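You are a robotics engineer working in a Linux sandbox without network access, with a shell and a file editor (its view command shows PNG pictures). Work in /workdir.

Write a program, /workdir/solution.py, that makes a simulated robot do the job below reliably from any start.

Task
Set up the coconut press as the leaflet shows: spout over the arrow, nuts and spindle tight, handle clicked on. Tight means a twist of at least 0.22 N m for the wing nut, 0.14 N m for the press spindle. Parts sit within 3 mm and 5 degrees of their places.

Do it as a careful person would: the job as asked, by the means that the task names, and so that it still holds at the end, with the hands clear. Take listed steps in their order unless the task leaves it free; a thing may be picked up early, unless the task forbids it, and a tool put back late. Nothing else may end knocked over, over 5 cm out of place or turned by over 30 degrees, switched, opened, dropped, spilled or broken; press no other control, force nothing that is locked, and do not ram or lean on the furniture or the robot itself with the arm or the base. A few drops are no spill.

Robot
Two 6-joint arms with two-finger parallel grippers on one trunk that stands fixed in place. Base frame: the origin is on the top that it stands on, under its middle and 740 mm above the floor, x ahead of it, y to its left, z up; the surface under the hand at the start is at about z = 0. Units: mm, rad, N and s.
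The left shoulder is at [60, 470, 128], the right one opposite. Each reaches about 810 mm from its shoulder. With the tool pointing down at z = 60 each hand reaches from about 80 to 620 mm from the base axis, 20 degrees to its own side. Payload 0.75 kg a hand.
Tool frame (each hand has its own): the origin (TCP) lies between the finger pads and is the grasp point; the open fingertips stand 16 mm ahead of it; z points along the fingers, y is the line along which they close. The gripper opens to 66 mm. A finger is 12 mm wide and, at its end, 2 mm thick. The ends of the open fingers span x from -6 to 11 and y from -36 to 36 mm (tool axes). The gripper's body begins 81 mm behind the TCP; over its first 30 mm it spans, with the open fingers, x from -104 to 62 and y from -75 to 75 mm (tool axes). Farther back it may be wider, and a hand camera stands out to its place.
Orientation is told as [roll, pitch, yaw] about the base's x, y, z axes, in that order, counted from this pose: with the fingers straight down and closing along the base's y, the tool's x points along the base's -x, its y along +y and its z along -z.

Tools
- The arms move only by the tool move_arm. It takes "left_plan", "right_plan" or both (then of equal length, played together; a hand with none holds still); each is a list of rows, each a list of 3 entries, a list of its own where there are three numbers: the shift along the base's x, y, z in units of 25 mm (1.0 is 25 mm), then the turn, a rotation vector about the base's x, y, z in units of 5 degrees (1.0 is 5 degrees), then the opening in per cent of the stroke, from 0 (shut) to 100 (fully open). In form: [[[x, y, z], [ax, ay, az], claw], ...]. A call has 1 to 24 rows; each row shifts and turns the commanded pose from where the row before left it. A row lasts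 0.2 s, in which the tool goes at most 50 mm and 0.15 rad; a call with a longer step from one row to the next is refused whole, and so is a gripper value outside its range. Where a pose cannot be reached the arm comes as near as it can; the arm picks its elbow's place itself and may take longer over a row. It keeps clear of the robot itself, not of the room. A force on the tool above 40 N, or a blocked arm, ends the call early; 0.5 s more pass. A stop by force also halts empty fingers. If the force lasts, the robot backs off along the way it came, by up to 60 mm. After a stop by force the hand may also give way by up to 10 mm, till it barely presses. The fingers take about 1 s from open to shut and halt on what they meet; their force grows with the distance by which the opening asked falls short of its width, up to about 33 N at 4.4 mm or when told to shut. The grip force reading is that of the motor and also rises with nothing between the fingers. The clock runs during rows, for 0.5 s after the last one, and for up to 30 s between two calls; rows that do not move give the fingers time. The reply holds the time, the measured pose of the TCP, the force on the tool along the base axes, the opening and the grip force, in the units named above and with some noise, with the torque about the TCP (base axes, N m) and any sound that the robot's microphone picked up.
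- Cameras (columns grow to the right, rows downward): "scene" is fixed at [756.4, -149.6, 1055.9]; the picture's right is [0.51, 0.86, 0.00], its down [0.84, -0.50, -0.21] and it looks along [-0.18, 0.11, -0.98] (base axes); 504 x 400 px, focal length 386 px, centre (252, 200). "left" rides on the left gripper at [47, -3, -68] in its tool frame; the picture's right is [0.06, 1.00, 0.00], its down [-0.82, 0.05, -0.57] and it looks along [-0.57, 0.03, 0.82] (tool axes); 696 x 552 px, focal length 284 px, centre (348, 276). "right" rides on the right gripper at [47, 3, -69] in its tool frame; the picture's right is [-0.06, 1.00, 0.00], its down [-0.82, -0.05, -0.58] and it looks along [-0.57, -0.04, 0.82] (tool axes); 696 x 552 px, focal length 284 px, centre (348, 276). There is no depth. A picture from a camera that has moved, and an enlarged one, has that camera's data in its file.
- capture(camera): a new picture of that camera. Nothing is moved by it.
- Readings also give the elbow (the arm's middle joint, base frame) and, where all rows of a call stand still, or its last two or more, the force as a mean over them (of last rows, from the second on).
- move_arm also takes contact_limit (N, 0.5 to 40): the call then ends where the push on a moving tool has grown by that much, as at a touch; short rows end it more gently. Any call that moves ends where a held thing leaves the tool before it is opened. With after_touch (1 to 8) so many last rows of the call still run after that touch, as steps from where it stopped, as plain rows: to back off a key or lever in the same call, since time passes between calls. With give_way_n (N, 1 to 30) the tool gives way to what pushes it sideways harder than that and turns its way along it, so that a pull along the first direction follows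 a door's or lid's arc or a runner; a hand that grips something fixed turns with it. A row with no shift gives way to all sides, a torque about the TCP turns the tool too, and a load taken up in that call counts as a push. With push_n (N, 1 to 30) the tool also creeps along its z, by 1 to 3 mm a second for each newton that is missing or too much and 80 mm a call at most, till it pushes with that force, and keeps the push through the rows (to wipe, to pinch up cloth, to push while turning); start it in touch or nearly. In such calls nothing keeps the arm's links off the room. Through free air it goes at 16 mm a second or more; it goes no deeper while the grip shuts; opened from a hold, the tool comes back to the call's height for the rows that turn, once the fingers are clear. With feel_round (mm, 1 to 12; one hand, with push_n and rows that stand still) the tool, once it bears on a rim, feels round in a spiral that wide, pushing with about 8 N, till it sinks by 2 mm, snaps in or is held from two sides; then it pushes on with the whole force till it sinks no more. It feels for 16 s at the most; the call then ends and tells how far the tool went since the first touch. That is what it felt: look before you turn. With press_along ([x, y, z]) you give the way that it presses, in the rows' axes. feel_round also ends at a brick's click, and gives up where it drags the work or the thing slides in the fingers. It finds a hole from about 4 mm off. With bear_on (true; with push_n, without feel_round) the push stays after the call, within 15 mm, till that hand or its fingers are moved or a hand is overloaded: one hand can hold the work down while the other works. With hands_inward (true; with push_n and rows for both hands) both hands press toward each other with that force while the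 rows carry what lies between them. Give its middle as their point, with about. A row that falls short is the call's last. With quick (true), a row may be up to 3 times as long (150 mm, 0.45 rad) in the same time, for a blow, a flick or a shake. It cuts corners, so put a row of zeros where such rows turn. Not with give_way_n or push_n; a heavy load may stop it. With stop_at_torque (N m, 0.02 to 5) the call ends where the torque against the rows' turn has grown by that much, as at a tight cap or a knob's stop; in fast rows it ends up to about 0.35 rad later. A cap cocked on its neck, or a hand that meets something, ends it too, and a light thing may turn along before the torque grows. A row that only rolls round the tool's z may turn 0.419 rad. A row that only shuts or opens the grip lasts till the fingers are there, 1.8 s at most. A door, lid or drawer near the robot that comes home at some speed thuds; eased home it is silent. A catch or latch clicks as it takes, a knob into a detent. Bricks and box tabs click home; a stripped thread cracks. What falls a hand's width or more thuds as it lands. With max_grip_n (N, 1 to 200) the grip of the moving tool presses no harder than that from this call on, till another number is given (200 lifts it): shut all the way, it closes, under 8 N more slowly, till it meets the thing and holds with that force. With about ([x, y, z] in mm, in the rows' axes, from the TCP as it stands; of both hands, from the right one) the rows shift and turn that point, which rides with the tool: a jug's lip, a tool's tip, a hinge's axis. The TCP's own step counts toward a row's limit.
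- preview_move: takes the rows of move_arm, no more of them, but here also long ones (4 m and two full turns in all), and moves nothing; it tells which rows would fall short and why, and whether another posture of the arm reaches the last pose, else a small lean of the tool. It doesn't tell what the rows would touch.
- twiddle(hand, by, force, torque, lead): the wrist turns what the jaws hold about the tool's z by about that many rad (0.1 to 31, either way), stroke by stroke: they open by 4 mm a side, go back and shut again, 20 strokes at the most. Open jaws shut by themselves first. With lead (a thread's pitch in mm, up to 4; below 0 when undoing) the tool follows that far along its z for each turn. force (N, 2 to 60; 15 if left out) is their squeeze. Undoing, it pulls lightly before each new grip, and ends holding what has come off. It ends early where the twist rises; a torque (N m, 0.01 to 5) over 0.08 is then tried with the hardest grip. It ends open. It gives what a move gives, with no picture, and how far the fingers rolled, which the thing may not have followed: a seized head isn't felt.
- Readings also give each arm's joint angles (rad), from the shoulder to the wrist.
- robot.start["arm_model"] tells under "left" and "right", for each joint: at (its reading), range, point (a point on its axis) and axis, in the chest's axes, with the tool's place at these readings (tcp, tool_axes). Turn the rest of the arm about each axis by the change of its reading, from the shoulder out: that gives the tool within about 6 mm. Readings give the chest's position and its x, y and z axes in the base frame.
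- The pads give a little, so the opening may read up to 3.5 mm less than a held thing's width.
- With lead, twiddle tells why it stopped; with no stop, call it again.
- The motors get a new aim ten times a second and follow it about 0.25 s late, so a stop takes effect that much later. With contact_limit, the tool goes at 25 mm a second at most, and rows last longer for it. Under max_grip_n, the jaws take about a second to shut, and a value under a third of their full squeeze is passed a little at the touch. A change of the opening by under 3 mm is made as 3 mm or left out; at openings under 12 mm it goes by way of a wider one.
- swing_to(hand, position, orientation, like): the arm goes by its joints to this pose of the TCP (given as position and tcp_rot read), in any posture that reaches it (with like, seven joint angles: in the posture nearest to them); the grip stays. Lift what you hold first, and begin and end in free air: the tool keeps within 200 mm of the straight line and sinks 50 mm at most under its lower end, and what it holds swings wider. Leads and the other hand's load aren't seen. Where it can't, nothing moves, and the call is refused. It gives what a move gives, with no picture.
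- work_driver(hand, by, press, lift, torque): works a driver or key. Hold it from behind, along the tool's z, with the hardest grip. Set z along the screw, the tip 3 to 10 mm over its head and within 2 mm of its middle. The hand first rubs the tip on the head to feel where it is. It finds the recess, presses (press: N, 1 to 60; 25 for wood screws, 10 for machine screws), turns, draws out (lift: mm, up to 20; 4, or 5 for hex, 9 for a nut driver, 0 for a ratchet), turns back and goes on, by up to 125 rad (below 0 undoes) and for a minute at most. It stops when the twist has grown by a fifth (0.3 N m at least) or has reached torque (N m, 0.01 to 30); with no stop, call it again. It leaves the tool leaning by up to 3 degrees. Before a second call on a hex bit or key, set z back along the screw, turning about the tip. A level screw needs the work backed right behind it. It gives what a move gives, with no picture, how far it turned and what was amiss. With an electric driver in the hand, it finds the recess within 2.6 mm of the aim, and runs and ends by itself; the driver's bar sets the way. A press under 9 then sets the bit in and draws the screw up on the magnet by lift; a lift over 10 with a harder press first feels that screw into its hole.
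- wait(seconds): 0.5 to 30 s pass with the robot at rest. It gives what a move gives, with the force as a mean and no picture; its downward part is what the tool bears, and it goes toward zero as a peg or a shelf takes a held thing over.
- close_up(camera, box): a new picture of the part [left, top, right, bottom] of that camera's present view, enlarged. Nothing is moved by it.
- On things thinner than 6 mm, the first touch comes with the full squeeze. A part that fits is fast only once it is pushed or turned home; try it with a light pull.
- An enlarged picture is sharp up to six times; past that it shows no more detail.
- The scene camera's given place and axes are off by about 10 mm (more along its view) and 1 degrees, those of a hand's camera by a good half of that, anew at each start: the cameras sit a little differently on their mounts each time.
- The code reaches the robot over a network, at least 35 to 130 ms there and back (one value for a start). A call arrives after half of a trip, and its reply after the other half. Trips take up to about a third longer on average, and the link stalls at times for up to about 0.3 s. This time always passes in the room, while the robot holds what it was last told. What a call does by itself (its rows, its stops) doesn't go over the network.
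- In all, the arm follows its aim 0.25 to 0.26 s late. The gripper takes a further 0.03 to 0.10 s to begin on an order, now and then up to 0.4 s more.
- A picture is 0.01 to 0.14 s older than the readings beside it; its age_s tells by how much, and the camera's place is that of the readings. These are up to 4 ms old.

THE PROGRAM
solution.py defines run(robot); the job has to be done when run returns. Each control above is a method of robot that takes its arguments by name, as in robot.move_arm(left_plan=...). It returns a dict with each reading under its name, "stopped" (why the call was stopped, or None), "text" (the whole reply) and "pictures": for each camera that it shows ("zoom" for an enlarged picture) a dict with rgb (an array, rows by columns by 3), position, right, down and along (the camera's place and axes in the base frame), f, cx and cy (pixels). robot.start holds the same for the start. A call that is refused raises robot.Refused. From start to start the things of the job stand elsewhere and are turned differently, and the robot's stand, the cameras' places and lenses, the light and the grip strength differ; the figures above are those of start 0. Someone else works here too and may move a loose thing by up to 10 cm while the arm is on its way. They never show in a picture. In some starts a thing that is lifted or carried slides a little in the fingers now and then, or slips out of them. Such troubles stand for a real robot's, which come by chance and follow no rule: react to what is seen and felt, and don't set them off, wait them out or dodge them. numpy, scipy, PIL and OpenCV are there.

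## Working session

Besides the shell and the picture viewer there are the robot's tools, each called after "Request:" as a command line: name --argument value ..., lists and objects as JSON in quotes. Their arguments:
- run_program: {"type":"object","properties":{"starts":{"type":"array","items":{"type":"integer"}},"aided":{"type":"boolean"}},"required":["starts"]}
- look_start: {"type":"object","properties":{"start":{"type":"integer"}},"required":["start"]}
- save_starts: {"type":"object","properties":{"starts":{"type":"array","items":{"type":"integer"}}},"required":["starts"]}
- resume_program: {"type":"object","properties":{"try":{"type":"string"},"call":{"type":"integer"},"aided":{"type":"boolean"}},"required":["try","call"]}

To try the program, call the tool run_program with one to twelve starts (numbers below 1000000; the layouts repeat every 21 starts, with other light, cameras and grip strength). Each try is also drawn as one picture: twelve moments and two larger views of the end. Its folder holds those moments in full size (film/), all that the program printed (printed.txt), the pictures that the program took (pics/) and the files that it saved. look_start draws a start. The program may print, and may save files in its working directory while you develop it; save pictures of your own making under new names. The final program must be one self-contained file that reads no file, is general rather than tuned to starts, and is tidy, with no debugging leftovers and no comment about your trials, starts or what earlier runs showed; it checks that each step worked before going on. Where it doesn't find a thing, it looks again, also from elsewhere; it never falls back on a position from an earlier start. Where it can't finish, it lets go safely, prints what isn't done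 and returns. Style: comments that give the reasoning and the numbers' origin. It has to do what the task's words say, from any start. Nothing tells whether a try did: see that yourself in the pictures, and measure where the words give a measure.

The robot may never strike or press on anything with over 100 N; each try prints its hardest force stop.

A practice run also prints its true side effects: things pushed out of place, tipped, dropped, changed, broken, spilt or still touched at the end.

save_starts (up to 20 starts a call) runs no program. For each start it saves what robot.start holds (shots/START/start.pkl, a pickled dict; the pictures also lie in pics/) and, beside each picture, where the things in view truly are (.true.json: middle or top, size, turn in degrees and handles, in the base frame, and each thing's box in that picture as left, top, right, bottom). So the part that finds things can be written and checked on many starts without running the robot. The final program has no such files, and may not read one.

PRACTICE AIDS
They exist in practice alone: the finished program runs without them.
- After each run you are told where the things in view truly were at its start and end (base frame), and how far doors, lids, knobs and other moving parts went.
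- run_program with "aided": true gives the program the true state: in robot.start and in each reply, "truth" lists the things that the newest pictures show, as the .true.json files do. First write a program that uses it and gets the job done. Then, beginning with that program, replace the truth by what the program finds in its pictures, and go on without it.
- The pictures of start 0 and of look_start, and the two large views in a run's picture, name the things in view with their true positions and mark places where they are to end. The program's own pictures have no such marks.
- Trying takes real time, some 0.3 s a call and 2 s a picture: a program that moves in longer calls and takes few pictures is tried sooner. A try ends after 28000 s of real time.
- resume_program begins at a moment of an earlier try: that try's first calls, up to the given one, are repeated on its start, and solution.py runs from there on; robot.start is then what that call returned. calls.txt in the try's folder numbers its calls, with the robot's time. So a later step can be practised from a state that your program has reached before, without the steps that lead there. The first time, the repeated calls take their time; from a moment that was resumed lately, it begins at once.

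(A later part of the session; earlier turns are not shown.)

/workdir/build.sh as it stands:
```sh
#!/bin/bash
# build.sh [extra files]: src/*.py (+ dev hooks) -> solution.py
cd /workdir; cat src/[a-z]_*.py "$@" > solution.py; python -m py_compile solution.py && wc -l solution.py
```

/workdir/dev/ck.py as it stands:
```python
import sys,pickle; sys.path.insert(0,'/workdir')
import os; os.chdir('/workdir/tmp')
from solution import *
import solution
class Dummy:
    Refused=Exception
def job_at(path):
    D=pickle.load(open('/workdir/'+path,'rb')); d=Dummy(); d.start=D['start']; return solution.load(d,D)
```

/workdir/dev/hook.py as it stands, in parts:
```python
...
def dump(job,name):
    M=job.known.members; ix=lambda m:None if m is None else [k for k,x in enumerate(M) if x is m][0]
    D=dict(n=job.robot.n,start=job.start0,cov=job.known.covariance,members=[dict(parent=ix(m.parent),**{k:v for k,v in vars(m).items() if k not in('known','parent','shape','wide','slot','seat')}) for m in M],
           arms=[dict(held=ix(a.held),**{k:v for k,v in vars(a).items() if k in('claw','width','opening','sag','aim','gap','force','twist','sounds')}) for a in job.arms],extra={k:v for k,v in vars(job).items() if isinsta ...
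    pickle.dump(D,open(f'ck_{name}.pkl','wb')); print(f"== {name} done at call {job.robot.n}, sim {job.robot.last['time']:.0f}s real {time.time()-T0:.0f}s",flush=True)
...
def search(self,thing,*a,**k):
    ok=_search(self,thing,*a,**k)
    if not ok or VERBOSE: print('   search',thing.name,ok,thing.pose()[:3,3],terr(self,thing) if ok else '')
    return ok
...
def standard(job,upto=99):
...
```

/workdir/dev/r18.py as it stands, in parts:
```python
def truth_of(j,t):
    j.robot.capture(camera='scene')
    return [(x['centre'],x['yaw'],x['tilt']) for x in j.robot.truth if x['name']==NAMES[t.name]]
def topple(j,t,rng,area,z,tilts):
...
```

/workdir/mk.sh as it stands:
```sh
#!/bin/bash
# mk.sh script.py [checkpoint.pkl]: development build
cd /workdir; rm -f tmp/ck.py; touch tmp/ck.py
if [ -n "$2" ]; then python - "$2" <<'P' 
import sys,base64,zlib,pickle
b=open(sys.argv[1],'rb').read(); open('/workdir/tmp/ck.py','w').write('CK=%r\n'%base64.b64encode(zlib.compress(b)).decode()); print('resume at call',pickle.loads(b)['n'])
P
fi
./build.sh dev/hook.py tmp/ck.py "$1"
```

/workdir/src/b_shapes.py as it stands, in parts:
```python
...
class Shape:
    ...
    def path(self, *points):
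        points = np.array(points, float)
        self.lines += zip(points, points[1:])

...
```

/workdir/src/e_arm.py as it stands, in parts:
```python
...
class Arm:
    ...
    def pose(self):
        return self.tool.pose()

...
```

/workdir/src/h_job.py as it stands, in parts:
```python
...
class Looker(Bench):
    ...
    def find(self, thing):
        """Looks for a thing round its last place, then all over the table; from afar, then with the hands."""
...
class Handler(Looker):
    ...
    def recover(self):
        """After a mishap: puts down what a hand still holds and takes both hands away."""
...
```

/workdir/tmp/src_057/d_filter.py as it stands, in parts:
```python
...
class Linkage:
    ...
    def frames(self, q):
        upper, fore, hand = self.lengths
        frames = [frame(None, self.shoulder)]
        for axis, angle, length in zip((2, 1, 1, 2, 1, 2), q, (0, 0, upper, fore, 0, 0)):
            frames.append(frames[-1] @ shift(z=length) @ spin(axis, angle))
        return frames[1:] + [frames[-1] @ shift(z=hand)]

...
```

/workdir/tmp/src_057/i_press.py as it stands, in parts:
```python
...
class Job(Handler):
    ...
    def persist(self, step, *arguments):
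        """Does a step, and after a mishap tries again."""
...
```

```bash
cd /workdir && grep -A4 "\[498\] tighten" runs/060_start40/printed.txt | cut -c1-420; awk '$1>=496 && $1<=516' runs/060_start40/trace.txt | cut -c1-130; grep -B5 -A3 "\[820\] tighten" runs/060_start36/printed.txt | cut -c1-400; grep -h "tighten" runs/060_*/printed.txt | awk 'NR%3==0' | cut -c1-300
```

```text
   [498] tighten drag 0.08: 0.05/23.8 0.03/23.8 0.04/23.8 0.04/23.8 0.04/23.8 0.03/23.8 0.03/24.1 0.28/24.6   [509] STOPPED stopped in row 1 (right hand): the held thing left the tool; the commanded pose is now the measured one
 0.00/24.4 0.06/24.4 0.01/23.8 0.09/20.9 0.10/24.1 0.40/24.6 -> True lean 0
   [518] SEATED wing nut tilt 0.6 yaw 0.0 off 0.3 h 0.0 xy [-0.1 -0.3] TRUE rel [  5. -72. 162.] yaw -85.0 tilt 0
== 6nut done at call 519, sim 768s real 1019s
[519] take wing nut left lean 10/0 at [569.3 239.   29. ]
497 right rows 1 p [362.8 -42.  173.5] f [1.1 1.6 0.3] tq [0.0, -0.03, 0.02] gap 46.7 0.0
499 right rows 21 p [364.6 -41.4 176. ] f [-1.8 -3.1 -0.1] tq [0.0, 0.04, 0.05] gap 46.7 0.2
500 right rows 1 p [364.6 -41.4 176. ] f [-3.3 -4.5 -1.8] tq [0.01, -0.06, 0.04] gap 23.8 0.1
501 right rows 1 p [364.5 -41.6 176.1] f [-4.  -5.7 -2. ] tq [0.02, -0.05, 0.05] gap 23.8 0.0
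502 right rows 1 p [364.6 -41.5 176.4] f [-3.3 -6.  -2.9] tq [0.02, -0.02, 0.03] gap 23.8 0.1
503 right rows 1 p [364.6 -41.4 176.5] f [-4.2 -5.9 -2.4] tq [0.03, -0.06, 0.04] gap 23.8 0.1
504 right rows 1 p [364.7 -41.3 177. ] f [-3.1 -5.3 -1.2] tq [0.01, -0.06, 0.04] gap 23.8 0.1
505 right rows 1 p [364.6 -41.5 177. ] f [-2.5 -4.4 -1.3] tq [-0.06, -0.02, 0.04] gap 23.8 0.1
506 right rows 1 p [364.7 -41.3 176.3] f [-0.5 -2.1 -0.7] tq [0.0, -0.01, 0.03] gap 23.8 0.1
507 right rows 1 p [366.2 -41.  175.3] f [2.  0.8 2.1] tq [-0.02, 0.07, 0.03] gap 24.1 1.1
508 right rows 1 p [366.5 -40.9 174.9] f [3.3 0.9 4.2] tq [-0.03, -0.02, 0.28] gap 24.6 3.0
509 right rows 1 p [365.8 -40.9 173.3] f [2.1 1.9 1. ] tq [0.01, 0.0, 0.01] gap 24.4 0.4
511 right rows 1 p [366.1 -41.3 174.2] f [4.1 2.5 2.2] tq [-0.07, 0.07, 0.06] gap 24.4 1.0
512 right rows 1 p [366.6 -41.8 173.5] f [0.2 0.2 0.2] tq [-0.04, -0.01, 0.01] gap 23.8 1.1
513 right rows 1 p [366.2 -42.2 173.5] f [-0.2 -0.1 -0.8] tq [-0.05, -0.03, 0.09] gap 20.9 6.2
514 right rows 1 p [366.6 -42.  174.2] f [ 1.7 -1.4  0.4] tq [0.09, 0.02, 0.1] gap 24.1 1.8
515 right rows 1 p [366.9 -42.2 174.2] f [ 1.7 -1.6  1.9] tq [0.04, 0.02, 0.4] gap 24.6 3.8
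516 right rows 1 p [366.9 -42.2 174.2] f [-3.  -3.9 -4.3] tq [0.0, -0.06, 0.17] gap 24.9 3.9
   [757] SEATED spindle tilt 0.5 yaw 0.0 off 0.4 h 4.8 xy [0.3 0.7] TRUE rel [  0.   0. 164.] yaw -101.0 tilt 0
   [786] SEATED spindle tilt 0.5 yaw 0.0 off 0.4 h 1.9 xy [0.4 0.7] TRUE rel [  0.   0. 161.] yaw -103.0 tilt 0
   [817] STOPPED stopped in row 6 (left hand): the torque grew by the amount asked; the commanded pose is now the measured one
   stroke False q5 0.30 twist -0.03 gap 31.0
   [820] SEATED spindle tilt 0.4 yaw 0.0 off 0.3 h -1.1 xy [0.5 0.3] TRUE rel [  0.   0. 158.] yaw -73.0 tilt 0
   [820] tighten drag 0.09: 0.00/30.5 0.03/30.5 0.08/30.5 0.17/30.5 0.23/30.5 0.26/30.5 0.29/30.5 0.29/30.5 0.24/30.5 0.16/30.5 0.10/30.4 0.17/30.5 0.21/30.6 0.29/30.6 0.25/30.5 0.32/30.5 0.37/30.6 -> True lean 4
   [850] SEATED spindle tilt 0.4 yaw 0.0 off 0.4 h -0.9 xy [0.5 0.5] TRUE rel [  0.   0. 158.] yaw -90.0 tilt 0
== 8spindle done at call 851, sim 1297s real 1747s
[851] take handle left lean 20/0 at [465.8 289.3  29. ]
   [748] tighten drag 0.06: 0.21/9.3 0.26/9.6 0.26/9.6 0.29/9.6 0.33/9.6 -> True lean 5
   [820] tighten drag 0.09: 0.00/30.5 0.03/30.5 0.08/30.5 0.17/30.5 0.23/30.5 0.26/30.5 0.29/30.5 0.29/30.5 0.24/30.5 0.16/30.5 0.10/30.4 0.17/30.5 0.21/30.6 0.29/30.6 0.25/30.5 0.32/30.5 0.37/30.6 -> True lean 4
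   [809] tighten drag 0.08: 0.26/9.5 0.24/9.5 0.28/9.5 0.33/9.5 0.34/9.5 0.32/9.5 0.52/9.5 -> True lean 0
   [798] tighten drag 0.08: 0.25/9.4 0.26/9.4 0.29/9.5 0.31/9.5 0.31/9.5 0.39/9.5 -> True lean 4
   [764] tighten drag 0.04: 0.24/9.5 0.20/9.5 0.28/9.5 0.30/9.5 0.29/9.5 0.30/9.5 -> True lean 0
   [795] tighten drag 0.09: 0.21/9.3 0.23/9.3 0.22/9.3 0.28/9.6 0.27/9.6 0.30/9.6 0.32/9.6 0.46/9.6 -> True lean 0
   [745] tighten drag 0.07: 0.28/9.5 0.30/9.5 0.32/9.5 0.48/9.5 -> True lean 0
   [760] tighten drag 0.06: 0.22/9.5 0.24/9.5 0.27/9.5 0.34/9.5 -> True lean 0
```

```bash
cd /workdir && cat > dev/tw.py <<'E'
import glob,re,sys
rows=[]
for d in sorted(sum([glob.glob(f'runs/{r}_*') for r in sys.argv[1:]],[])):
    txt=open(d+'/printed.txt').read(); txt=re.sub(r'\s*\[\d+\] STOPPED[^\n]*\n(?= -?\d)',' ',txt); L=txt.split('\n')
    for i,l in enumerate(L):
        if 'tighten' in l:
            drag=float(re.search(r'drag (-?[\d.]+)',l)[1]); tw=[float(a) for a,b in re.findall(r'(-?\d\.\d\d)/([\d.]+)',l)]
            pre=[x for x in L[:i] if 'SEATED' in x][-1]; post=[x for x in L[i:] if 'SEATED' in x]
            if not post or 'TRUE' not in post[0] or 'TRUE' not in pre: continue
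            y=lambda s:float(re.search(r'TRUE.*yaw (-?[\d.]+)',s)[1])
            rows.append(('spindle' in pre,d[5:],drag,y(pre),y(post[0]),tw))
for sp,d,drag,a,b,tw in sorted(rows):
    turned=(a-b+20)%(90 if sp else 180)-20
    k=next((k for k,t in enumerate(tw) if t>.17),0)
    print('S' if sp else 'N',d.replace('_start','/'),f'drag {drag:.2f} end {(b+90)%180-90:4.0f} mod30 {(b+4)%30-4:3.0f} turned {turned:3.0f}',' '.join(f'{t*100:.0f}' for t in tw[k:]))
E
python dev/tw.py 040 042 043 060
```

```text
N 040/1 drag 0.08 end  -74 mod30  16 turned   7 29 33 38 46
N 040/1 drag 0.09 end  -59 mod30   1 turned   3 37 47
N 040/14 drag 0.07 end  -85 mod30   5 turned   1 41
N 040/14 drag 0.09 end  -87 mod30   3 turned   7 36 38 43
N 040/15 drag 0.07 end  -78 mod30  12 turned  11 35 54
N 040/16 drag 0.07 end  -75 mod30  15 turned   6 37 41 47
N 040/16 drag 0.08 end  -67 mod30  23 turned   0 43
N 040/17 drag 0.08 end  -89 mod30   1 turned   3 32 43
N 040/17 drag 0.10 end  -90 mod30   0 turned   5 34 39 50
N 040/18 drag 0.09 end  -68 mod30  22 turned   4 35 19 23 43
N 040/18 drag 0.10 end  -57 mod30   3 turned   6 36 42 46
N 040/19 drag 0.08 end  -90 mod30   0 turned   9 27 33 15 36 41 47
N 040/21 drag 0.07 end   72 mod30  12 turned  11 54
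N 040/21 drag 0.09 end  -82 mod30   8 turned   6 31 36 47
N 040/23 drag 0.08 end  -86 mod30   4 turned   8 33 36 41 43
N 040/23 drag 0.08 end  -62 mod30  -2 turned   3 41 47
N 040/26 drag 0.08 end  -72 mod30  18 turned  12 19 27 31 36 43
N 040/26 drag 0.10 end  -74 mod30  16 turned   8 30 36 39 49
N 042/10 drag 0.07 end   89 mod30  -1 turned   1 34 51
N 042/10 drag 0.08 end  -70 mod30  20 turned   1 43
N 042/12 drag 0.08 end  -62 mod30  -2 turned   3 38 55
N 042/12 drag 0.09 end  -77 mod30  13 turned  10 21 42
N 042/19 drag 0.08 end  -88 mod30   2 turned   8 34 35 40 50
N 042/19 drag 0.08 end  -70 mod30  20 turned  11 24 5 14 11 46
N 042/24 drag 0.07 end  -72 mod30  18 turned   5 32 40 46
N 042/24 drag 0.08 end  -66 mod30  24 turned   1 46
N 043/22 drag 0.10 end  -71 mod30  19 turned   6 18 39 40 46
N 043/22 drag 0.10 end  -61 mod30  -1 turned   1 45
N 043/25 drag 0.06 end  -72 mod30  18 turned  12 22 18 31 39 42
N 043/25 drag 0.09 end  -60 mod30   0 turned   5 36 41 48
N 043/27 drag 0.08 end  -74 mod30  16 turned   8 31 38 26 27
N 043/27 drag 0.08 end  -68 mod30  22 turned  10 31 38 45
N 043/28 drag 0.08 end   44 mod30  14 turned   1 154
N 043/28 drag 0.08 end  -75 mod30  15 turned   5 39 42 47
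N 043/29 drag 0.08 end  -86 mod30   4 turned   6 28 41 43
N 043/29 drag 0.09 end  -58 mod30   2 turned   6 35 39 51
N 043/30 drag 0.08 end  -73 mod30  17 turned   1 49
N 043/30 drag 0.08 end  -73 mod30  17 turned   7 29 36 45
N 043/32 drag 0.06 end  -59 mod30   1 turned   9 41
N 043/32 drag 0.07 end   71 mod30  11 turned   4 43
N 043/34 drag 0.08 end  -73 mod30  17 turned   4 36 48
N 043/34 drag 0.10 end  -73 mod30  17 turned   9 35 43 40 52
N 060/35 drag 0.08 end  -87 mod30   3 turned   8 36 38 48
N 060/35 drag 0.08 end  -75 mod30  15 turned   6 37 40 50
N 060/36 drag 0.09 end  -60 mod30   0 turned   5 40 47
N 060/36 drag 0.10 end  -73 mod30  17 turned   7 29 39 42 50
N 060/37 drag 0.08 end  -70 mod30  20 turned   6 31 37 43
N 060/37 drag 0.09 end  -61 mod30  -1 turned   1 50
N 060/38 drag 0.07 end  -56 mod30   4 turned   3 33 47
N 060/38 drag 0.09 end  -90 mod30   0 turned   8 24 40 43 47
N 060/39 drag 0.09 end  -86 mod30   4 turned   5 29 36 43
N 060/39 drag 0.09 end  -56 mod30   4 turned   4 43 47
N 060/40 drag 0.08 end  -85 mod30   5 turned  16 28 0 6 1 9 10 40
N 060/40 drag 0.08 end  -72 mod30  18 turned   6 36 39 50
N 060/42 drag 0.07 end  -86 mod30   4 turned   7 31 40 43
N 060/42 drag 0.07 end  -71 mod30  19 turned   2 20 45
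N 060/43 drag 0.10 end  -69 mod30  21 turned   5 29 35 45
N 060/43 drag 0.10 end  -59 mod30   1 turned   6 41 43 48
S 040/1 drag 0.07 end  -65 mod30  25 turned   9 20 25 27 34
S 040/14 drag 0.08 end  -58 mod30   2 turned  16 18 26 28 31 32 30 46
S 040/16 drag 0.08 end   31 mod30   1 turned  20 26 30 26 32 28 34 34 28 33 39
S 040/17 drag 0.08 end  -59 mod30   1 turned  17 22 19 27 25 30 24 37
S 040/18 drag 0.08 end  -74 mod30  16 turned  10 23 33 30 27 40
S 040/21 drag 0.07 end   29 mod30  -1 turned  18 18 20 25 30 25 28 29 45
S 040/23 drag 0.09 end  -58 mod30   2 turned  18 21 28 23 27 27 30 30 53
S 040/26 drag 0.07 end  -60 mod30   0 turned  16 22 21 26 27 28 31 28 21 32 38
S 042/10 drag 0.06 end  -63 mod30  -3 turned  18 21 23 28 26 26 30 28 42
S 042/12 drag 0.08 end  -47 mod30  13 turned  16 25 25 24 28 32 27 48
S 042/19 drag 0.09 end  -65 mod30  25 turned  16 21 26 29 26 30 29 43
S 042/24 drag 0.10 end   30 mod30   0 turned  20 23 20 28 26 31 31 33 33 38
S 043/22 drag 0.08 end  -57 mod30   3 turned   7 31 34 34
S 043/25 drag 0.07 end  -43 mod30  17 turned  17 24 20 28 31 27 40
S 043/27 drag 0.07 end  -70 mod30  20 turned   9 25 27 27 37
S 043/28 drag 0.07 end  -61 mod30  -1 turned  16 19 25 23 30 31 31 44
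S 043/29 drag 0.10 end  -56 mod30   4 turned  16 25 25 26 35 34 31 47
S 043/30 drag 0.07 end  -60 mod30   0 turned  17 22 22 24 32 28 30 45
S 043/32 drag 0.08 end  -62 mod30  -2 turned  14 23 27 30 29 36
S 043/34 drag 0.07 end  -57 mod30   3 turned  11 26 31 30 29 45
S 060/35 drag 0.06 end  -73 mod30  17 turned  13 21 26 26 29 33
S 060/36 drag 0.09 end  -90 mod30   0 turned  17 23 26 29 29 24 16 10 17 21 29 25 32 37
S 060/37 drag 0.08 end  -27 mod30   3 turned  17 26 24 28 33 34 32 52
S 060/38 drag 0.08 end  -61 mod30  -1 turned  15 25 26 29 31 31 39
S 060/39 drag 0.04 end  -45 mod30  15 turned  14 24 20 28 30 29 30
S 060/40 drag 0.09 end  -58 mod30   2 turned  18 21 23 22 28 27 30 32 46
S 060/42 drag 0.07 end    1 mod30   1 turned   9 28 30 32 48
S 060/43 drag 0.06 end  -54 mod30   6 turned  10 22 24 27 34
```

```bash
cd /workdir && grep -B6 -A12 "STOPPED.*left the tool" runs/060_start42/printed.txt | cut -c1-170;  awk '$1>=92 && $1<=104' runs/060_start42/trace.txt | cut -c1-130; grep -B4 -A22 "STOPPED.*left the tool" runs/060_start37/printed.txt | cut -c1-170; awk '$1>=212 && $1<=220' runs/060_start37/trace.txt | cut -c1-130
```

```text
   base at [352.1  23.9   0. ]  err [-5.9 -0.1  0. ] yaw 0.5 tilt 0.0/0
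   [84] scene sees base 0.80 n470 moved [-0.3 -0.   0. ] [-0.4 -0.  -2.3] err [-6. -0. -0.] yaw 0.5 tilt 0.0/0
arrow 0.0
== 0prep done at call 84, sim 199s real 251s
[84] take pan right lean 10/0 at [ 593.3 -183.1   10. ]
   gap 1.1 32.1
   [98] STOPPED stopped in row 11 (right hand): the held thing left the tool; the commanded pose is now the measured one
Mishap: the right arm was stopped in row 11 (right hand): the held thing left the tool; the commanded pose is now the measured one.
[99] recover
[104] find pan
   found [ 522.1 -218.8   10. ]  err [-4.9  0.6 -0. ] yaw 0.2 tilt 0.0/0
[110] take pan right lean 10/0 at [ 522.1 -218.8   10. ]
   gap 2.2 31.6
   [126] r tilt 1.0 yaw -0.5 off 5.4 h 150.6 xy [-1.7 -5.3] f [4.1 8.5 0.5]
   [130] right sees base 0.42 n170 NO moved [-0.1 -0.2 -0.2] [ 0.1 -0.4 -0.8] err [-6.  -0.4 -0. ] yaw 0.5 tilt 0.0/0
   [130] r tilt 0.6 yaw -0.1 off 0.2 h 9.8 xy [ 0.2 -0.2] f [-1.2 -0.7 -1.4]
   [146] right sees base 0.43 n176 NO moved [-0.1 -0.2 -0.2] [-0.1 -0.1 -0.7] err [-6.  -0.4 -0. ] yaw 0.5 tilt 0.0/0
   [146] r tilt 0.6 yaw -0.4 off 1.3 h 0.2 xy [ 1.2 -0.1] f [-0.2  1.5 -0.5]
   [150] right sees base 0.38 n176 NO moved [-0.1 -0.2 -0.2] [-0.1 -0.1 -0.8] err [-6.  -0.4 -0. ] yaw 0.5 tilt 0.0/0
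93 right rows 3 p [ 549.3 -194.2   32.3] f [0.3 0.4 1. ] tq [-0.04, 0.0, -0.07] gap 17.3 0.1
94 right rows 1 p [ 547.9 -194.8   33. ] f [-3.6 -1.7 -1. ] tq [-0.02, -0.04, 0.06] gap 17.3 0.0
95 right rows 1 p [ 549.4 -195.2   34.6] f [-0.9  0.5 -0.4] tq [-0.02, 0.06, 0.03] gap 1.1 31.7
96 right rows 5 p [ 547.8 -196.3   48.4] f [ 0.7  0.3 -4.5] tq [0.01, 0.05, 0.08] gap 1.1 32.1
98 right rows 12 p [ 517.7 -209.6  204.8] f [1.7 0.6 0.9] tq [-0.06, 0.0, -0.04] gap 0.0 23.1
102 right rows 7 p [ 507.1 -216.2  238.8] f [-0.1  0.1 -2. ] tq [0.0, -0.03, 0.0] gap 0.0 23.5
103 right rows 22 p [ 299.  -501.6  267.9] f [ 2.5 -0.5  1.4] tq [0.01, 0.01, 0.08] gap 0.0 23.4
104 right rows 1 p [ 302.7 -502.5  257.7] f [-0.3  1.   1.2] tq [-0.01, 0.04, -0.07] gap 0.0 22.9
[203] take bundle right lean 25/0 at [ 459.2 -189.8   10. ]
   [208] right sees bundle 0.75 n136 moved [ 0. -1. -0.] [ 1.6 -1.3  2.3] err [-0.7 -3.   0.5] yaw 0.0 tilt 0.2/0
   [215] right sees bundle 0.68 n97 moved [-0.5 -0.9  0. ] [ -0.1  -0.6 -19. ] err [-0.7 -3.   1.8] yaw 0.0 tilt 1.0/0
   gap 56.0 0.0
   [216] STOPPED stopped in row 1 (right hand): the held thing left the tool; the commanded pose is now the measured one
Mishap: the right arm was stopped in row 1 (right hand): the held thing left the tool; the commanded pose is now the measured one.
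[217] recover
[222] find bundle
   [227] right sees bundle 0.61 n143 moved [ 0.2 -0.2 -0. ] [ 2.2 -1.3  0.3] err [-0.5 -2.8 -0.5] yaw 0.0 tilt 0.0/0
   found [ 458.5 -190.8   10. ]  err [-0.5 -2.8 -0.5] yaw 0.0 tilt 0.0/0
[227] take bundle right lean 25/0 at [ 458.5 -190.8   10. ]
   [232] right sees bundle 0.18 n129 NO moved [-1.8  0.6 -0. ] [ 6.5 -3.5 -0.2] err [ 5.5 54.2 -0.5] yaw 0.0 tilt 0.0/0
Mishap: the bundle is not where it was.
[232] recover
[238] find bundle
   [243] right sees bundle 0.59 n141 moved [-0.1 -0.9 -0. ] [ 1.7 -0.9  0.2] err [-0.3 -2.8 -0.5] yaw 0.0 tilt 0.0/0
   found [ 452.7 -247.8   10. ]  err [-0.3 -2.8 -0.5] yaw 0.0 tilt 0.0/0
[243] take bundle right lean 25/0 at [ 452.7 -247.8   10. ]
   [246] right sees bundle 0.68 n136 moved [0.4 0.3 0. ] [-0.9  0.2  1.6] err [-1.1 -2.7  0.2] yaw 0.0 tilt 0.1/0
   gap 55.4 6.9
   [260] right sees base 0.74 n40 moved [-0.2  0.  -0.1] [-0.1 -1.  -1.1] err [-0.4 -3.9 -0. ] yaw 0.6 tilt 0.0/0
   [260] right sees basket 0.54 n37 moved [ 0.1 -0.2  0. ] [-0.4  0.1 -0.3] err [-0.8 -3.2 -0.4] yaw 0.0 tilt 0.2/0
   [260] r tilt 0.6 yaw 0.0 off 5.7 h 148.8 xy [-1.4 -5.7] f [4.5 7.5 1.6]
   [264] r tilt 0.6 yaw 0.0 off 0.9 h 76.6 xy [-0.9  0.8] f [-2.2 -3.5 -2.6]
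   [267] right sees bundle 0.60 n101 moved [ 3.4 -3.9  0.1] [3.4 3.5 2. ] err [-0.9 -3.2  1.2] yaw 0.0 tilt 0.7/1
   [267] r tilt 0.7 yaw 0.0 off 1.4 h 41.6 xy [ 0.4 -1.7] f [0.2 0.5 1.7]
   [269] right sees bundle 0.59 n101 moved [ 2.9 -3.7  0.1] [3.1 3.  2. ] err [-0.4 -3.1  1.2] yaw 0.0 tilt 0.2/1
212 right rows 1 p [ 463.1 -186.9   64.9] f [-0.5 -2.7 -1.6] tq [0.02, 0.07, -0.04] gap 66.1 0.1
213 right rows 1 p [ 463.3 -187.    65.2] f [-1.4 -0.9  0. ] tq [0.0, -0.05, 0.07] gap 55.7 4.3
214 right rows 4 p [ 462.4 -187.    85. ] f [ 0.3 -0.2 -1.6] tq [0.06, -0.01, -0.01] gap 56.0 0.0
216 right rows 18 p [ 463.5 -183.9   90.7] f [-1.9 -2.9 -1.5] tq [0.04, -0.04, -0.01] gap 30.8 0.0
220 right rows 5 p [ 460.7 -185.3  121.9] f [-0.3 -0.1 -2.2] tq [0.03, -0.04, 0.04] gap 0.0 21.1
```

```bash
cd /workdir; sed -n '1,/^def script/p' dev/r18.py | head -n -1 > dev/r19.py; cat >> dev/r19.py <<'E'
def script(j):
    standard(j,1)
    rng=np.random.default_rng(int(abs(j.base.pose()[0,3])*1000))
    for t,tilts in((j.basket,(62,85)),(j.bundle,(62,85)),(j.plate,(85,105))):
        try:
            j.persist(lambda:(t.found or j.find(t),topple(j,t,rng,(400,620,-380,-130),6,tilts)))
            t.found=False; dump(j,'top'+t.name)
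            if t is not j.plate: j.persist(j.mount,t); print('MOUNTED',truth_of(j,t))
        except Trouble as e:
            print('FAILED',e); j.recover()
E
./mk.sh dev/r19.py
```

```text
2288 solution.py
```

Request:
run_program --starts '[44,45,46,47]' --aided true

```text
start 44: the program ran to its end; ended at 368 s after 262 calls; force stops 0; side effects: none; picture: runs/061_start44/film.png
truly, at the start (base frame, mm): coconut press base middle [511.0, 13.0, 80.0], turned 89.0 degrees; drip pan middle [574.0, -207.0, 23.0], turned -103.0 degrees; pierced basket middle [416.0, -317.0, 45.0], turned 13.0 degrees; grated coconut bundle middle [552.0, -352.0, 38.0], turned 175.0 degrees; pressing plate middle [639.0, -368.0, 28.0], turned -70.0 degrees; cross beam middle [630.0, 260.0, 41.0], turned 87.0 degrees; wing nut middle [548.0, 199.0, 40.0], turned 87.0 degrees; wing nut middle [551.0, 274.0, 40.0], turned 87.0 degrees; press spindle middle [474.0, 347.0, 49.0], turned 87.0 degrees; red press handle middle [449.0, 238.0, 37.0], turned 87.0 degrees; coconut press leaflet middle [172.0, 21.0, 133.0], turned 91.0 degrees; press parts rack middle [531.0, 285.0, 15.0], turned 87.0 degrees
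truly, at the end (base frame, mm): coconut press base middle [341.0, 23.0, 80.0], turned 91.0 degrees; drip pan middle [356.0, 23.0, 31.0], turned 92.0 degrees; pierced basket middle [356.0, -312.0, 41.0], turned -40.0 degrees; grated coconut bundle middle [552.0, -352.0, 38.0], turned 175.0 degrees; pressing plate middle [639.0, -368.0, 28.0], turned -70.0 degrees; cross beam middle [630.0, 260.0, 41.0], turned 87.0 degrees; wing nut middle [548.0, 199.0, 40.0], turned 87.0 degrees; wing nut middle [551.0, 274.0, 40.0], turned 87.0 degrees; press spindle middle [474.0, 347.0, 49.0], turned 87.0 degrees; red press handle middle [449.0, 238.0, 37.0], turned 87.0 degrees; press parts board middle [530.0, -285.0, 5.0], turned 90.0 degrees; coconut press leaflet middle [172.0, 21.0, 133.0], turned 91.0 degrees; press parts rack middle [531.0, 285.0, 15.0], turned 87.0 degrees

start 45: the program ran to its end; ended at 410 s after 206 calls; force stops 0; side effects: none; picture: runs/061_start45/film.png
truly, at the start (base frame, mm): coconut press base middle [524.0, -23.0, 80.0], turned 100.0 degrees; drip pan middle [593.0, -272.0, 23.0], turned -27.0 degrees; pierced basket middle [394.0, -362.0, 45.0], turned 81.0 degrees; grated coconut bundle middle [412.0, -460.0, 38.0], turned 73.0 degrees; pressing plate middle [546.0, -423.0, 28.0], turned 4.0 degrees; cross beam middle [647.0, 223.0, 41.0], turned 92.0 degrees; wing nut middle [570.0, 155.0, 40.0], turned 92.0 degrees; wing nut middle [567.0, 230.0, 40.0], turned 92.0 degrees; press spindle middle [485.0, 297.0, 49.0], turned 92.0 degrees; red press handle middle [469.0, 186.0, 37.0], turned 92.0 degrees; coconut press leaflet middle [210.0, -19.0, 133.0], turned 88.0 degrees; press parts board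 middle [530.0, -335.0, 5.0], turned 90.0 degrees
truly, at the end (base frame, mm): coconut press base middle [379.0, -23.0, 80.0], turned 86.0 degrees; drip pan middle [394.0, -24.0, 31.0], turned 86.0 degrees; pierced basket middle [514.0, 72.0, 36.0], turned 92.0 degrees; grated coconut bundle middle [412.0, -460.0, 38.0], turned 73.0 degrees; pressing plate middle [546.0, -423.0, 28.0], turned 4.0 degrees; cross beam middle [647.0, 223.0, 41.0], turned 92.0 degrees; wing nut middle [570.0, 155.0, 40.0], turned 92.0 degrees; wing nut middle [567.0, 230.0, 40.0], turned 92.0 degrees; press spindle middle [485.0, 297.0, 49.0], turned 92.0 degrees; red press handle middle [469.0, 186.0, 37.0], turned 92.0 degrees; press parts rack middle [547.0, 239.0, 15.0], turned 92.0 degrees; coconut press leaflet middle [210.0, -19.0, 133.0], turned 88.0 degrees; press parts board middle [530.0, -335.0, 5.0], turned 90.0 degrees

start 46: the program ran to its end; ended at 570 s after 332 calls; force stops 0; side effects: none; picture: runs/061_start46/film.png
truly, at the start (base frame, mm): coconut press base middle [534.0, 71.0, 80.0], turned 87.0 degrees; drip pan middle [618.0, -213.0, 23.0], turned 85.0 degrees; pierced basket middle [443.0, -345.0, 45.0], turned 11.0 degrees; grated coconut bundle middle [464.0, -194.0, 38.0], turned 85.0 degrees; pressing plate middle [562.0, -313.0, 28.0], turned -23.0 degrees; cross beam middle [659.0, 327.0, 41.0], turned 88.0 degrees; wing nut middle [576.0, 265.0, 40.0], turned 88.0 degrees; wing nut middle [579.0, 340.0, 40.0], turned 88.0 degrees; press spindle middle [502.0, 413.0, 49.0], turned 88.0 degrees; red press handle middle [478.0, 304.0, 37.0], turned 88.0 degrees; coconut press leaflet middle [190.0, 70.0, 133.0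], turned 83.0 degrees; press parts board middle [543.0, -262.0, 5.0], turned 85.0 degrees
truly, at the end (base frame, mm): coconut press base middle [357.0, 28.0, 80.0], turned 84.0 degrees; drip pan middle [372.0, 26.0, 31.0], turned 84.0 degrees; pierced basket middle [357.0, 27.0, 57.0], turned 0.0 degrees; grated coconut bundle middle [357.0, 28.0, 50.0], turned -15.0 degrees; pressing plate middle [481.0, -258.0, 29.0], turned -142.0 degrees; cross beam middle [659.0, 327.0, 41.0], turned 88.0 degrees; wing nut middle [576.0, 265.0, 40.0], turned 88.0 degrees; wing nut middle [579.0, 340.0, 40.0], turned 88.0 degrees; press spindle middle [502.0, 413.0, 49.0], turned 88.0 degrees; red press handle middle [478.0, 304.0, 37.0], turned 88.0 degrees; press parts rack middle [560.0, 351.0, 15.0], turned 88.0 degrees; press parts board middle [544.0, -262.0, 5.0], turned 85.0 degrees

start 47: the program ran to its end; ended at 1150 s after 592 calls; force stops 1, the hardest at 42 N; side effects: press basket on the floor; picture: runs/061_start47/film.png
truly, at the start (base frame, mm): coconut press base middle [536.0, 78.0, 80.0], turned 95.0 degrees; drip pan middle [633.0, -144.0, 23.0], turned -174.0 degrees; pierced basket middle [407.0, -336.0, 45.0], turned -143.0 degrees; grated coconut bundle middle [445.0, -175.0, 38.0], turned 90.0 degrees; pressing plate middle [554.0, -341.0, 28.0], turned -13.0 degrees; cross beam middle [653.0, 341.0, 41.0], turned 97.0 degrees; wing nut middle [581.0, 267.0, 40.0], turned 97.0 degrees; wing nut middle [573.0, 342.0, 40.0], turned 97.0 degrees; press spindle middle [485.0, 402.0, 49.0], turned 97.0 degrees; red press handle middle [478.0, 290.0, 37.0], turned 97.0 degrees; coconut press leaflet middle [188.0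, 51.0, 133.0], turned 87.0 degrees; press parts rack middle [552.0, 349.0, 15.0], turned 97.0 degrees; press parts board middle [530.0, -235.0, 5.0], turned 90.0 degrees
truly, at the end (base frame, mm): coconut press base middle [357.0, 15.0, 80.0], turned 89.0 degrees; drip pan middle [370.0, 15.0, 31.0], turned 89.0 degrees; pierced basket middle [1833.0, 53.0, -705.0], turned 1.0 degrees; grated coconut bundle middle [344.0, 11.0, 50.0], turned 127.0 degrees; pressing plate middle [592.0, -293.0, 29.0], turned -162.0 degrees; cross beam middle [653.0, 341.0, 41.0], turned 97.0 degrees; wing nut middle [581.0, 267.0, 40.0], turned 97.0 degrees; wing nut middle [573.0, 342.0, 40.0], turned 97.0 degrees; press spindle middle [485.0, 402.0, 49.0], turned 97.0 degrees; red press handle middle [478.0, 290.0, 37.0], turned 97.0 degrees; press parts rack middle [552.0, 349.0, 15.0], turned 97.0 degrees; press parts board middle [530.0, -235.0, 5.0], turned 90.0 degrees
```

```bash
cd /workdir && for d in runs/061_*; do echo == $d; sed -n '/1pan done/,$p' $d/printed.txt | cut -c1-140 | grep -E "take|TOPPLED|MOUNTED|FAILED|Mishap|found|free place|Error" | sed 's/\.0\b//g; s/  */ /g'; done
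```

```text
== runs/061_start44
[160] take basket right lean -35/0 at [ 422.9 -315.1 10. ]
TOPPLED [([356, -312, 41], -40, 101)]
 found [ 396.4 -301.8 46.2] err [ 6.9 1.8 -0.4] yaw 0 tilt 99.2/101
[191] take basket right lean 35/-10 at [ 396.4 -301.8 46.2]
Mishap: row 1 steps farther than a row can; nothing moved.
Mishap: row 1 steps farther than a row can; nothing moved.
Mishap: row 1 steps farther than a row can; nothing moved.
Mishap: row 1 steps farther than a row can; nothing moved.
Mishap: row 1 steps farther than a row can; nothing moved.
FAILED row 1 steps farther than a row can; nothing moved
 if t is not j.plate: j.persist(j.mount,t); print('MOUNTED',truth_of(j,t))
 print('FAILED',e); j.recover()
== runs/061_start45
[124] take basket right lean -35/0 at [ 389.7 -363.6 10. ]
Mishap: the right arm was stopped in row 4 (right hand): the held thing left the tool; the commanded pose is now the measured one.
 found [477.8 69.5 35.9] err [-1.2 -1.4 -0.3] yaw 0 tilt 90.3/90
 j.persist(lambda:(t.found or j.find(t),topple(j,t,rng,(400,620,-380,-130),6,tilts)))
 j.persist(lambda:(t.found or j.find(t),topple(j,t,rng,(400,620,-380,-130),6,tilts)))
 j.approach(t,arm,b[1],H.opening); j.take(t,arm,H.width); R=Room(j,arm)
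TypeError: 'NoneType' object is not subscriptable
== runs/061_start46
[115] take basket right lean -35/0 at [ 441.3 -347.5 10. ]
TOPPLED [([420, -367, 46], -8, 91)]
 found [ 412.1 -405.6 44.1] err [-2.9 -3.9 -1.5] yaw 0 tilt 89.4/91
[142] take basket right lean 40/10 at [ 412.1 -405.6 44.1]
MOUNTED [([357, 27, 57], 0, 180)]
[182] take bundle right lean 60/0 at [ 461.2 -198.7 10. ]
TOPPLED [([426, -262, 39], 94, 95)]
 found [ 448.5 -255.3 41.3] err [-2.9 -3.6 0.1] yaw 0 tilt 94.7/95
[213] take bundle right lean 45/0 at [ 448.5 -255.3 41.3]
MOUNTED [([357, 28, 50], -15, 0)]
[306] take plate right lean 50/0 at [ 559.7 -316.5 10. ]
TOPPLED [([481, -258, 29], -142, 126)]
== runs/061_start47
[157] take basket right lean -35/0 at [ 403.7 -337.6 10. ]
Mishap: the right arm was stopped in row 14 (right hand): the held thing left the tool; the commanded pose is now the measured one.
 found [ 445.3 -415. -0. ] err [-2.7 -2. -0. ] yaw 0 tilt 0/0
[182] take basket right lean -35/0 at [ 445.3 -415. -0. ]
TOPPLED [([1830, 53, -704], 1, 90)]
 found [ 226.6 -121.3 35.8] err [-1601.4 -139.7 741.8] yaw 0 tilt 88.4/90
Mishap: the basket is out of reach.
 found [ 225.8 -121.7 35.9] err [-1602.4 -140. 741.5] yaw 0 tilt 89/90
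Mishap: the basket is out of reach.
 found [ 225.6 -121.7 35.9] err [-1602.5 -140. 741.7] yaw 0 tilt 88.8/90
Mishap: the basket is out of reach.
 found [ 225.7 -121.9 35.9] err [-1602.5 -140.2 741.4] yaw 0 tilt 89.2/90
Mishap: the basket is out of reach.
 found [ 225.8 -121.9 35.9] err [-1602.3 -140.3 741.4] yaw 0 tilt 89.2/90
Mishap: the basket is out of reach.
FAILED the basket is out of reach
[305] take bundle right lean 60/0 at [ 442.2 -178.7 10. ]
TOPPLED [([420, -325, 39], -47, 95)]
 found [ 436.9 -309.2 38.3] err [-2.4 -3.8 -1.9] yaw 0 tilt 92.5/95
[337] take bundle right lean 40/0 at [ 436.9 -309.2 38.3]
Mishap: the right arm was stopped in row 6 (right hand): the held thing left the tool; the commanded pose is now the measured one.
 found [ 427.1 -325.3 38.4] err [-1.3 -3.7 -1.9] yaw 0 tilt 92.6/95
[377] take bundle right lean 40/0 at [ 427.1 -325.3 38.4]
Mishap: the right arm was stopped in row 1 (right hand): the force on the tool passed its limit at 42 N (the readings are from after the sto
MOUNTED [([344, 11, 50], 127, 0)]
[560] take plate right lean 50/0 at [ 553.2 -343.6 10. ]
TOPPLED [([592, -293, 29], -162, 126)]
```

```bash
cd /workdir && sed -n '/\[191\] take/,$p' runs/061_start44/printed.txt | cut -c1-170 | head -60; awk '$1>=205' runs/061_start44/trace.txt | cut -c1-130 | head -30
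```

```text
[191] take basket right lean 35/-10 at [ 396.4 -301.8   46.2]
   [194] OUT OF REACH
   [196] right sees basket 0.85 n224 moved [ 1.3 -0.3  0.1] [ 0.5  1.7 -1.1] err [ 8.1  1.9 -0.3] yaw 0.0 tilt 100.3/101
   [197] OUT OF REACH
   [198] OUT OF REACH
   [199] OUT OF REACH
   [200] OUT OF REACH
   [201] OUT OF REACH
   [202] OUT OF REACH
   [203] OUT OF REACH
   [204] OUT OF REACH
   [205] OUT OF REACH
   [207] OUT OF REACH
   [208] OUT OF REACH
   [209] OUT OF REACH
   [210] OUT OF REACH
   [211] OUT OF REACH
   [212] OUT OF REACH
   [213] OUT OF REACH
   [214] OUT OF REACH
   [215] OUT OF REACH
   [217] OUT OF REACH
Mishap: row 1 steps farther than a row can; nothing moved.
[217] recover
   [219] OUT OF REACH
Mishap: row 1 steps farther than a row can; nothing moved.
[219] recover
   [221] OUT OF REACH
Mishap: row 1 steps farther than a row can; nothing moved.
[221] recover
   [223] OUT OF REACH
Mishap: row 1 steps farther than a row can; nothing moved.
[223] recover
   [225] OUT OF REACH
Mishap: row 1 steps farther than a row can; nothing moved.
FAILED row 1 steps farther than a row can; nothing moved
[225] recover
   [227] OUT OF REACH
Traceback (most recent call last):
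  File "solution.py", line 2286, in script
    if t is not j.plate: j.persist(j.mount,t); print('MOUNTED',truth_of(j,t))
                         ~~~~~~~~~^^^^^^^^^^^
  File "solution.py", line 2101, in persist
    raise Trouble(last)
<run_path>.Trouble: row 1 steps farther than a row can; nothing moved

During handling of the above exception, another exception occurred:

Traceback (most recent call last):
  File "solution.py", line 2262, in run
    try: script(job)
         ~~~~~~^^^^^
  File "solution.py", line 2288, in script
    print('FAILED',e); j.recover()
                       ~~~~~~~~~^^
  File "solution.py", line 2213, in g
    r=f(self,*a,**k)
  File "solution.py", line 1693, in recover
    arm.line(arm.raised(arm.pose(), arm.pose()[2, 3] + 30), 8., free=False)
    ~~~~~~~~^^^^^^^^^^^^^^^^^^^^^^^^^^^^^^^^^^^^^^^^^^^^^^^^^^^^^^^^^^^^^^^
205 right rows 5 p [ 273.6 -324.9  120.7] f [-1.4  1.3 -1.2] tq [-0.02, -0.04, -0.06] gap 18.2 0.1
207 right rows 14 p [ 273.6 -324.9  120.7] f [-0.1  1.  -0.5] tq [-0.06, -0.01, -0.09] gap 18.2 0.2
208 right rows 6 p [ 273.6 -324.9  120.7] f [-0.8  0.5 -0.3] tq [-0.04, -0.04, -0.03] gap 18.2 0.2
209 right rows 6 p [ 273.6 -324.9  120.7] f [-1.   1.  -0.3] tq [-0.03, -0.03, -0.04] gap 18.2 0.0
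210 right rows 7 p [ 273.6 -324.8  120.7] f [-1.1  0.4  0.4] tq [-0.05, -0.04, -0.06] gap 18.2 0.0
211 right rows 7 p [ 273.6 -324.8  120.7] f [-0.8  0.8  1. ] tq [-0.02, -0.01, -0.08] gap 18.2 0.1
212 right rows 8 p [ 273.6 -324.8  120.7] f [-0.5  0.   1.5] tq [-0.05, -0.03, -0.08] gap 18.2 0.0
213 right rows 8 p [ 273.6 -324.8  120.7] f [-0.4  1.1  1. ] tq [-0.05, -0.07, -0.03] gap 18.2 0.1
214 right rows 9 p [ 273.6 -324.8  120.7] f [-1.8 -1.   0.6] tq [-0.04, -0.03, -0.07] gap 18.2 0.1
215 right rows 9 p [ 273.6 -324.8  120.7] f [-1.5 -0.4  0.6] tq [-0.03, -0.04, -0.1] gap 18.2 0.1
216 right rows 1 p [ 273.8 -324.   120. ] f [-0.6  1.  -0.1] tq [-0.06, 0.01, -0.08] gap 0.0 24.1
217 right rows 24 p [ 274.  -323.8  120.2] f [-0.8  0.8  1. ] tq [-0.01, 0.04, -0.05] gap 0.0 24.0
219 right rows 24 p [ 274.  -323.8  120.2] f [-0.6  1.   2. ] tq [-0.01, 0.08, -0.03] gap 0.0 24.2
221 right rows 24 p [ 274.  -323.8  120.2] f [-0.1 -0.2  1.6] tq [-0.03, 0.02, 0.01] gap 0.0 23.9
223 right rows 24 p [ 274.  -323.8  120.2] f [-0.6  0.7  1.2] tq [0.0, 0.05, -0.02] gap 0.0 23.8
225 right rows 24 p [ 274.  -323.8  120.2] f [0.  0.3 1.2] tq [-0.01, 0.06, -0.01] gap 0.0 23.6
227 right rows 24 p [ 274.  -323.8  120.1] f [-1.1  0.4  1.8] tq [-0.03, 0.02, 0.01] gap 0.0 24.1
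```

```bash
cd /workdir && grep -c "OUT OF REACH" runs/0[3-6]*/printed.txt | grep -v ":0"; awk '$1>=190 && $1<=200' runs/061_start44/trace.txt | cut -c1-130; cat dev/ck.py; cd dev; cat > /tmp/a.py <<'E'
import sys; sys.path.insert(0,'/workdir/dev')
from off import *
import ck
np.set_printoptions(precision=2)
j=ck.job_at('/workdir/runs/061_start44/ck_fail.pkl'); a=j.right
print(a.links.q,a.sag,a.links.limits.T,[F[:3,3] for F in a.links.frames(a.links.q)],a.pose(),sep='\n')
E
python /tmp/a.py; sed -n '/^class Linkage/,$p' ../src/d_filter.py; sed -n '/^HAND/,/^def apart/p' ../src/b_shapes.py
```

```text
runs/061_start44/printed.txt:25
190 right rows 1 p [ 323.3 -318.1  198.7] f [1.2 0.3 0.7] tq [-0.04, -0.01, -0.03] gap 66.0 0.0
192 right rows 1 p [ 322.7 -318.1  198.4] f [0.9 0.1 0.3] tq [-0.05, 0.02, 0.02] gap 18.2 0.1
193 right rows 19 p [ 273.7 -325.2  158.3] f [ 0.7 -0.3  1.8] tq [0.0, 0.1, 0.02] gap 18.2 0.1
194 right rows 5 p [ 273.5 -326.   121.6] f [ 0.7 -0.3  1.2] tq [-0.05, -0.01, -0.06] gap 18.2 0.0
197 right rows 5 p [ 273.5 -324.9  120.5] f [-0.9  2.2 -0.3] tq [-0.05, 0.0, -0.05] gap 18.2 0.1
198 right rows 2 p [ 273.6 -324.9  120.7] f [-0.4  1.1 -0.2] tq [-0.03, 0.03, -0.08] gap 18.2 0.0
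199 right rows 2 p [ 273.6 -324.9  120.7] f [-0.8  1.   0.1] tq [-0.04, -0.04, -0.08] gap 18.2 0.0
200 right rows 3 p [ 273.6 -324.9  120.7] f [-1.2  1.7 -1.2] tq [-0.08, -0.04, -0.09] gap 18.2 0.0
import sys,pickle; sys.path.insert(0,'/workdir')
import os; os.chdir('/workdir/tmp')
from solution import *
import solution
class Dummy:
    Refused=Exception
def job_at(path):
    D=pickle.load(open('/workdir/'+path,'rb')); d=Dummy(); d.start=D['start']; return solution.load(d,D)
class Linkage:
    """An arm's six joints, each of which truly stands at its reading plus an unknown offset.

    The angles are counted so that the tool's axes are Rz(a) Ry(b + c) Rz(d) Ry(e) Rz(f), with
    the elbow up and e above 0.
    """

    def __init__(self, known, parent, model, chest):
        points = np.array(model['point']) + chest
        tcp = np.array(model['tcp']) + chest
        self.parent, self.shoulder = parent, points[1]
        self.lengths = norm([points[3] - points[1], points[5] - points[3], tcp - points[5]], axis=1)
        self.q = self.angles(frame(np.array(model['tool_axes']).T, tcp))
        # The waist and the rolls have ranges that are the same both ways, so their signs don't matter.
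        joints = [0, 1, 3, 4, 5, 6]
        zero = (self.q - np.array(model['at'])[joints]) * [0, 1, 1, 0, 1, 0]
        self.limits = np.array(model['range'])[joints] + zero[:, None]
        self.offsets = np.zeros(6)
        self.slot = known.add(self, np.diag(np.square(np.array([1., 1.2, 1.5, 3.5, 3.5, 3.5]) * DEG)))

    def frames(self, q):
        upper, fore, hand = self.lengths
        frames = [frame(None, self.shoulder)]
        for axis, angle, length in zip((2, 1, 1, 2, 1, 2), q, (0, 0, upper, fore, 0, 0)):
            frames.append(frames[-1] @ shift(z=length) @ spin(axis, angle))
        return frames[1:] + [frames[-1] @ shift(z=hand)]

    def tool(self, q):
        return self.frames(q)[-1]

    def angles(self, T):
        """The joint angles for a pose of the tool; out of reach the elbow comes out straight."""
        upper, fore, hand = self.lengths
        x, y, z = T[:3, 3] - hand * T[:3, 2] - self.shoulder
        a = np.arctan2(y, x)
        c = np.arccos(np.clip((x * x + y * y + z * z - upper ** 2 - fore ** 2) / (2 * upper * fore), -1, 1))
        b = np.arctan2(np.hypot(x, y), z) - np.arctan2(fore * np.sin(c), upper + fore * np.cos(c))
        M = (spin(2, a) @ spin(1, b + c)).T[:3, :3] @ T[:3, :3]
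        return np.array([a, b, c, np.arctan2(M[1, 2], M[0, 2]), tilt_of(M), np.arctan2(M[2, 1], -M[2, 0])])

    def pose(self):
        return self.parent.pose() @ self.tool(self.q + self.offsets)

    def twists(self):
        stand = self.parent.pose()
        return np.array([adjoint(stand @ F)[:, axis]
                         for F, axis in zip(self.frames(self.q + self.offsets), (2, 1, 1, 2, 1, 2))]).T

    def nudge(self, x):
        self.offsets = self.offsets + x


HAND = Shape()  # in the tool frame: the rail, the bracket behind it, the camera and the wrist
HAND.box((-32, -75, -102), (28, 75, -74))
HAND.box((-112, -26, -140), (-32, 26, -92))
HAND.box((28, -12, -100), (62, 12, -62))
HAND.tube(38, -215, -102)
LINK = Shape()  # the upper arm or the forearm
LINK.tube(36, -20, 320)


def apart(a, A, b, B, far=40.):Traceback (most recent call last):
  File "/tmp/a.py", line 5, in <module>
    j=ck.job_at('/workdir/runs/061_start44/ck_fail.pkl'); a=j.right
  File "/workdir/dev/ck.py", line 8, in job_at
    D=pickle.load(open('/workdir/'+path,'rb')); d=Dummy(); d.start=D['start']; return solution.load(d,D)
                  ~~~~^^^^^^^^^^^^^^^^^^^^^^^
FileNotFoundError: [Errno 2] No such file or directory: '/workdir//workdir/runs/061_start44/ck_fail.pkl'
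```

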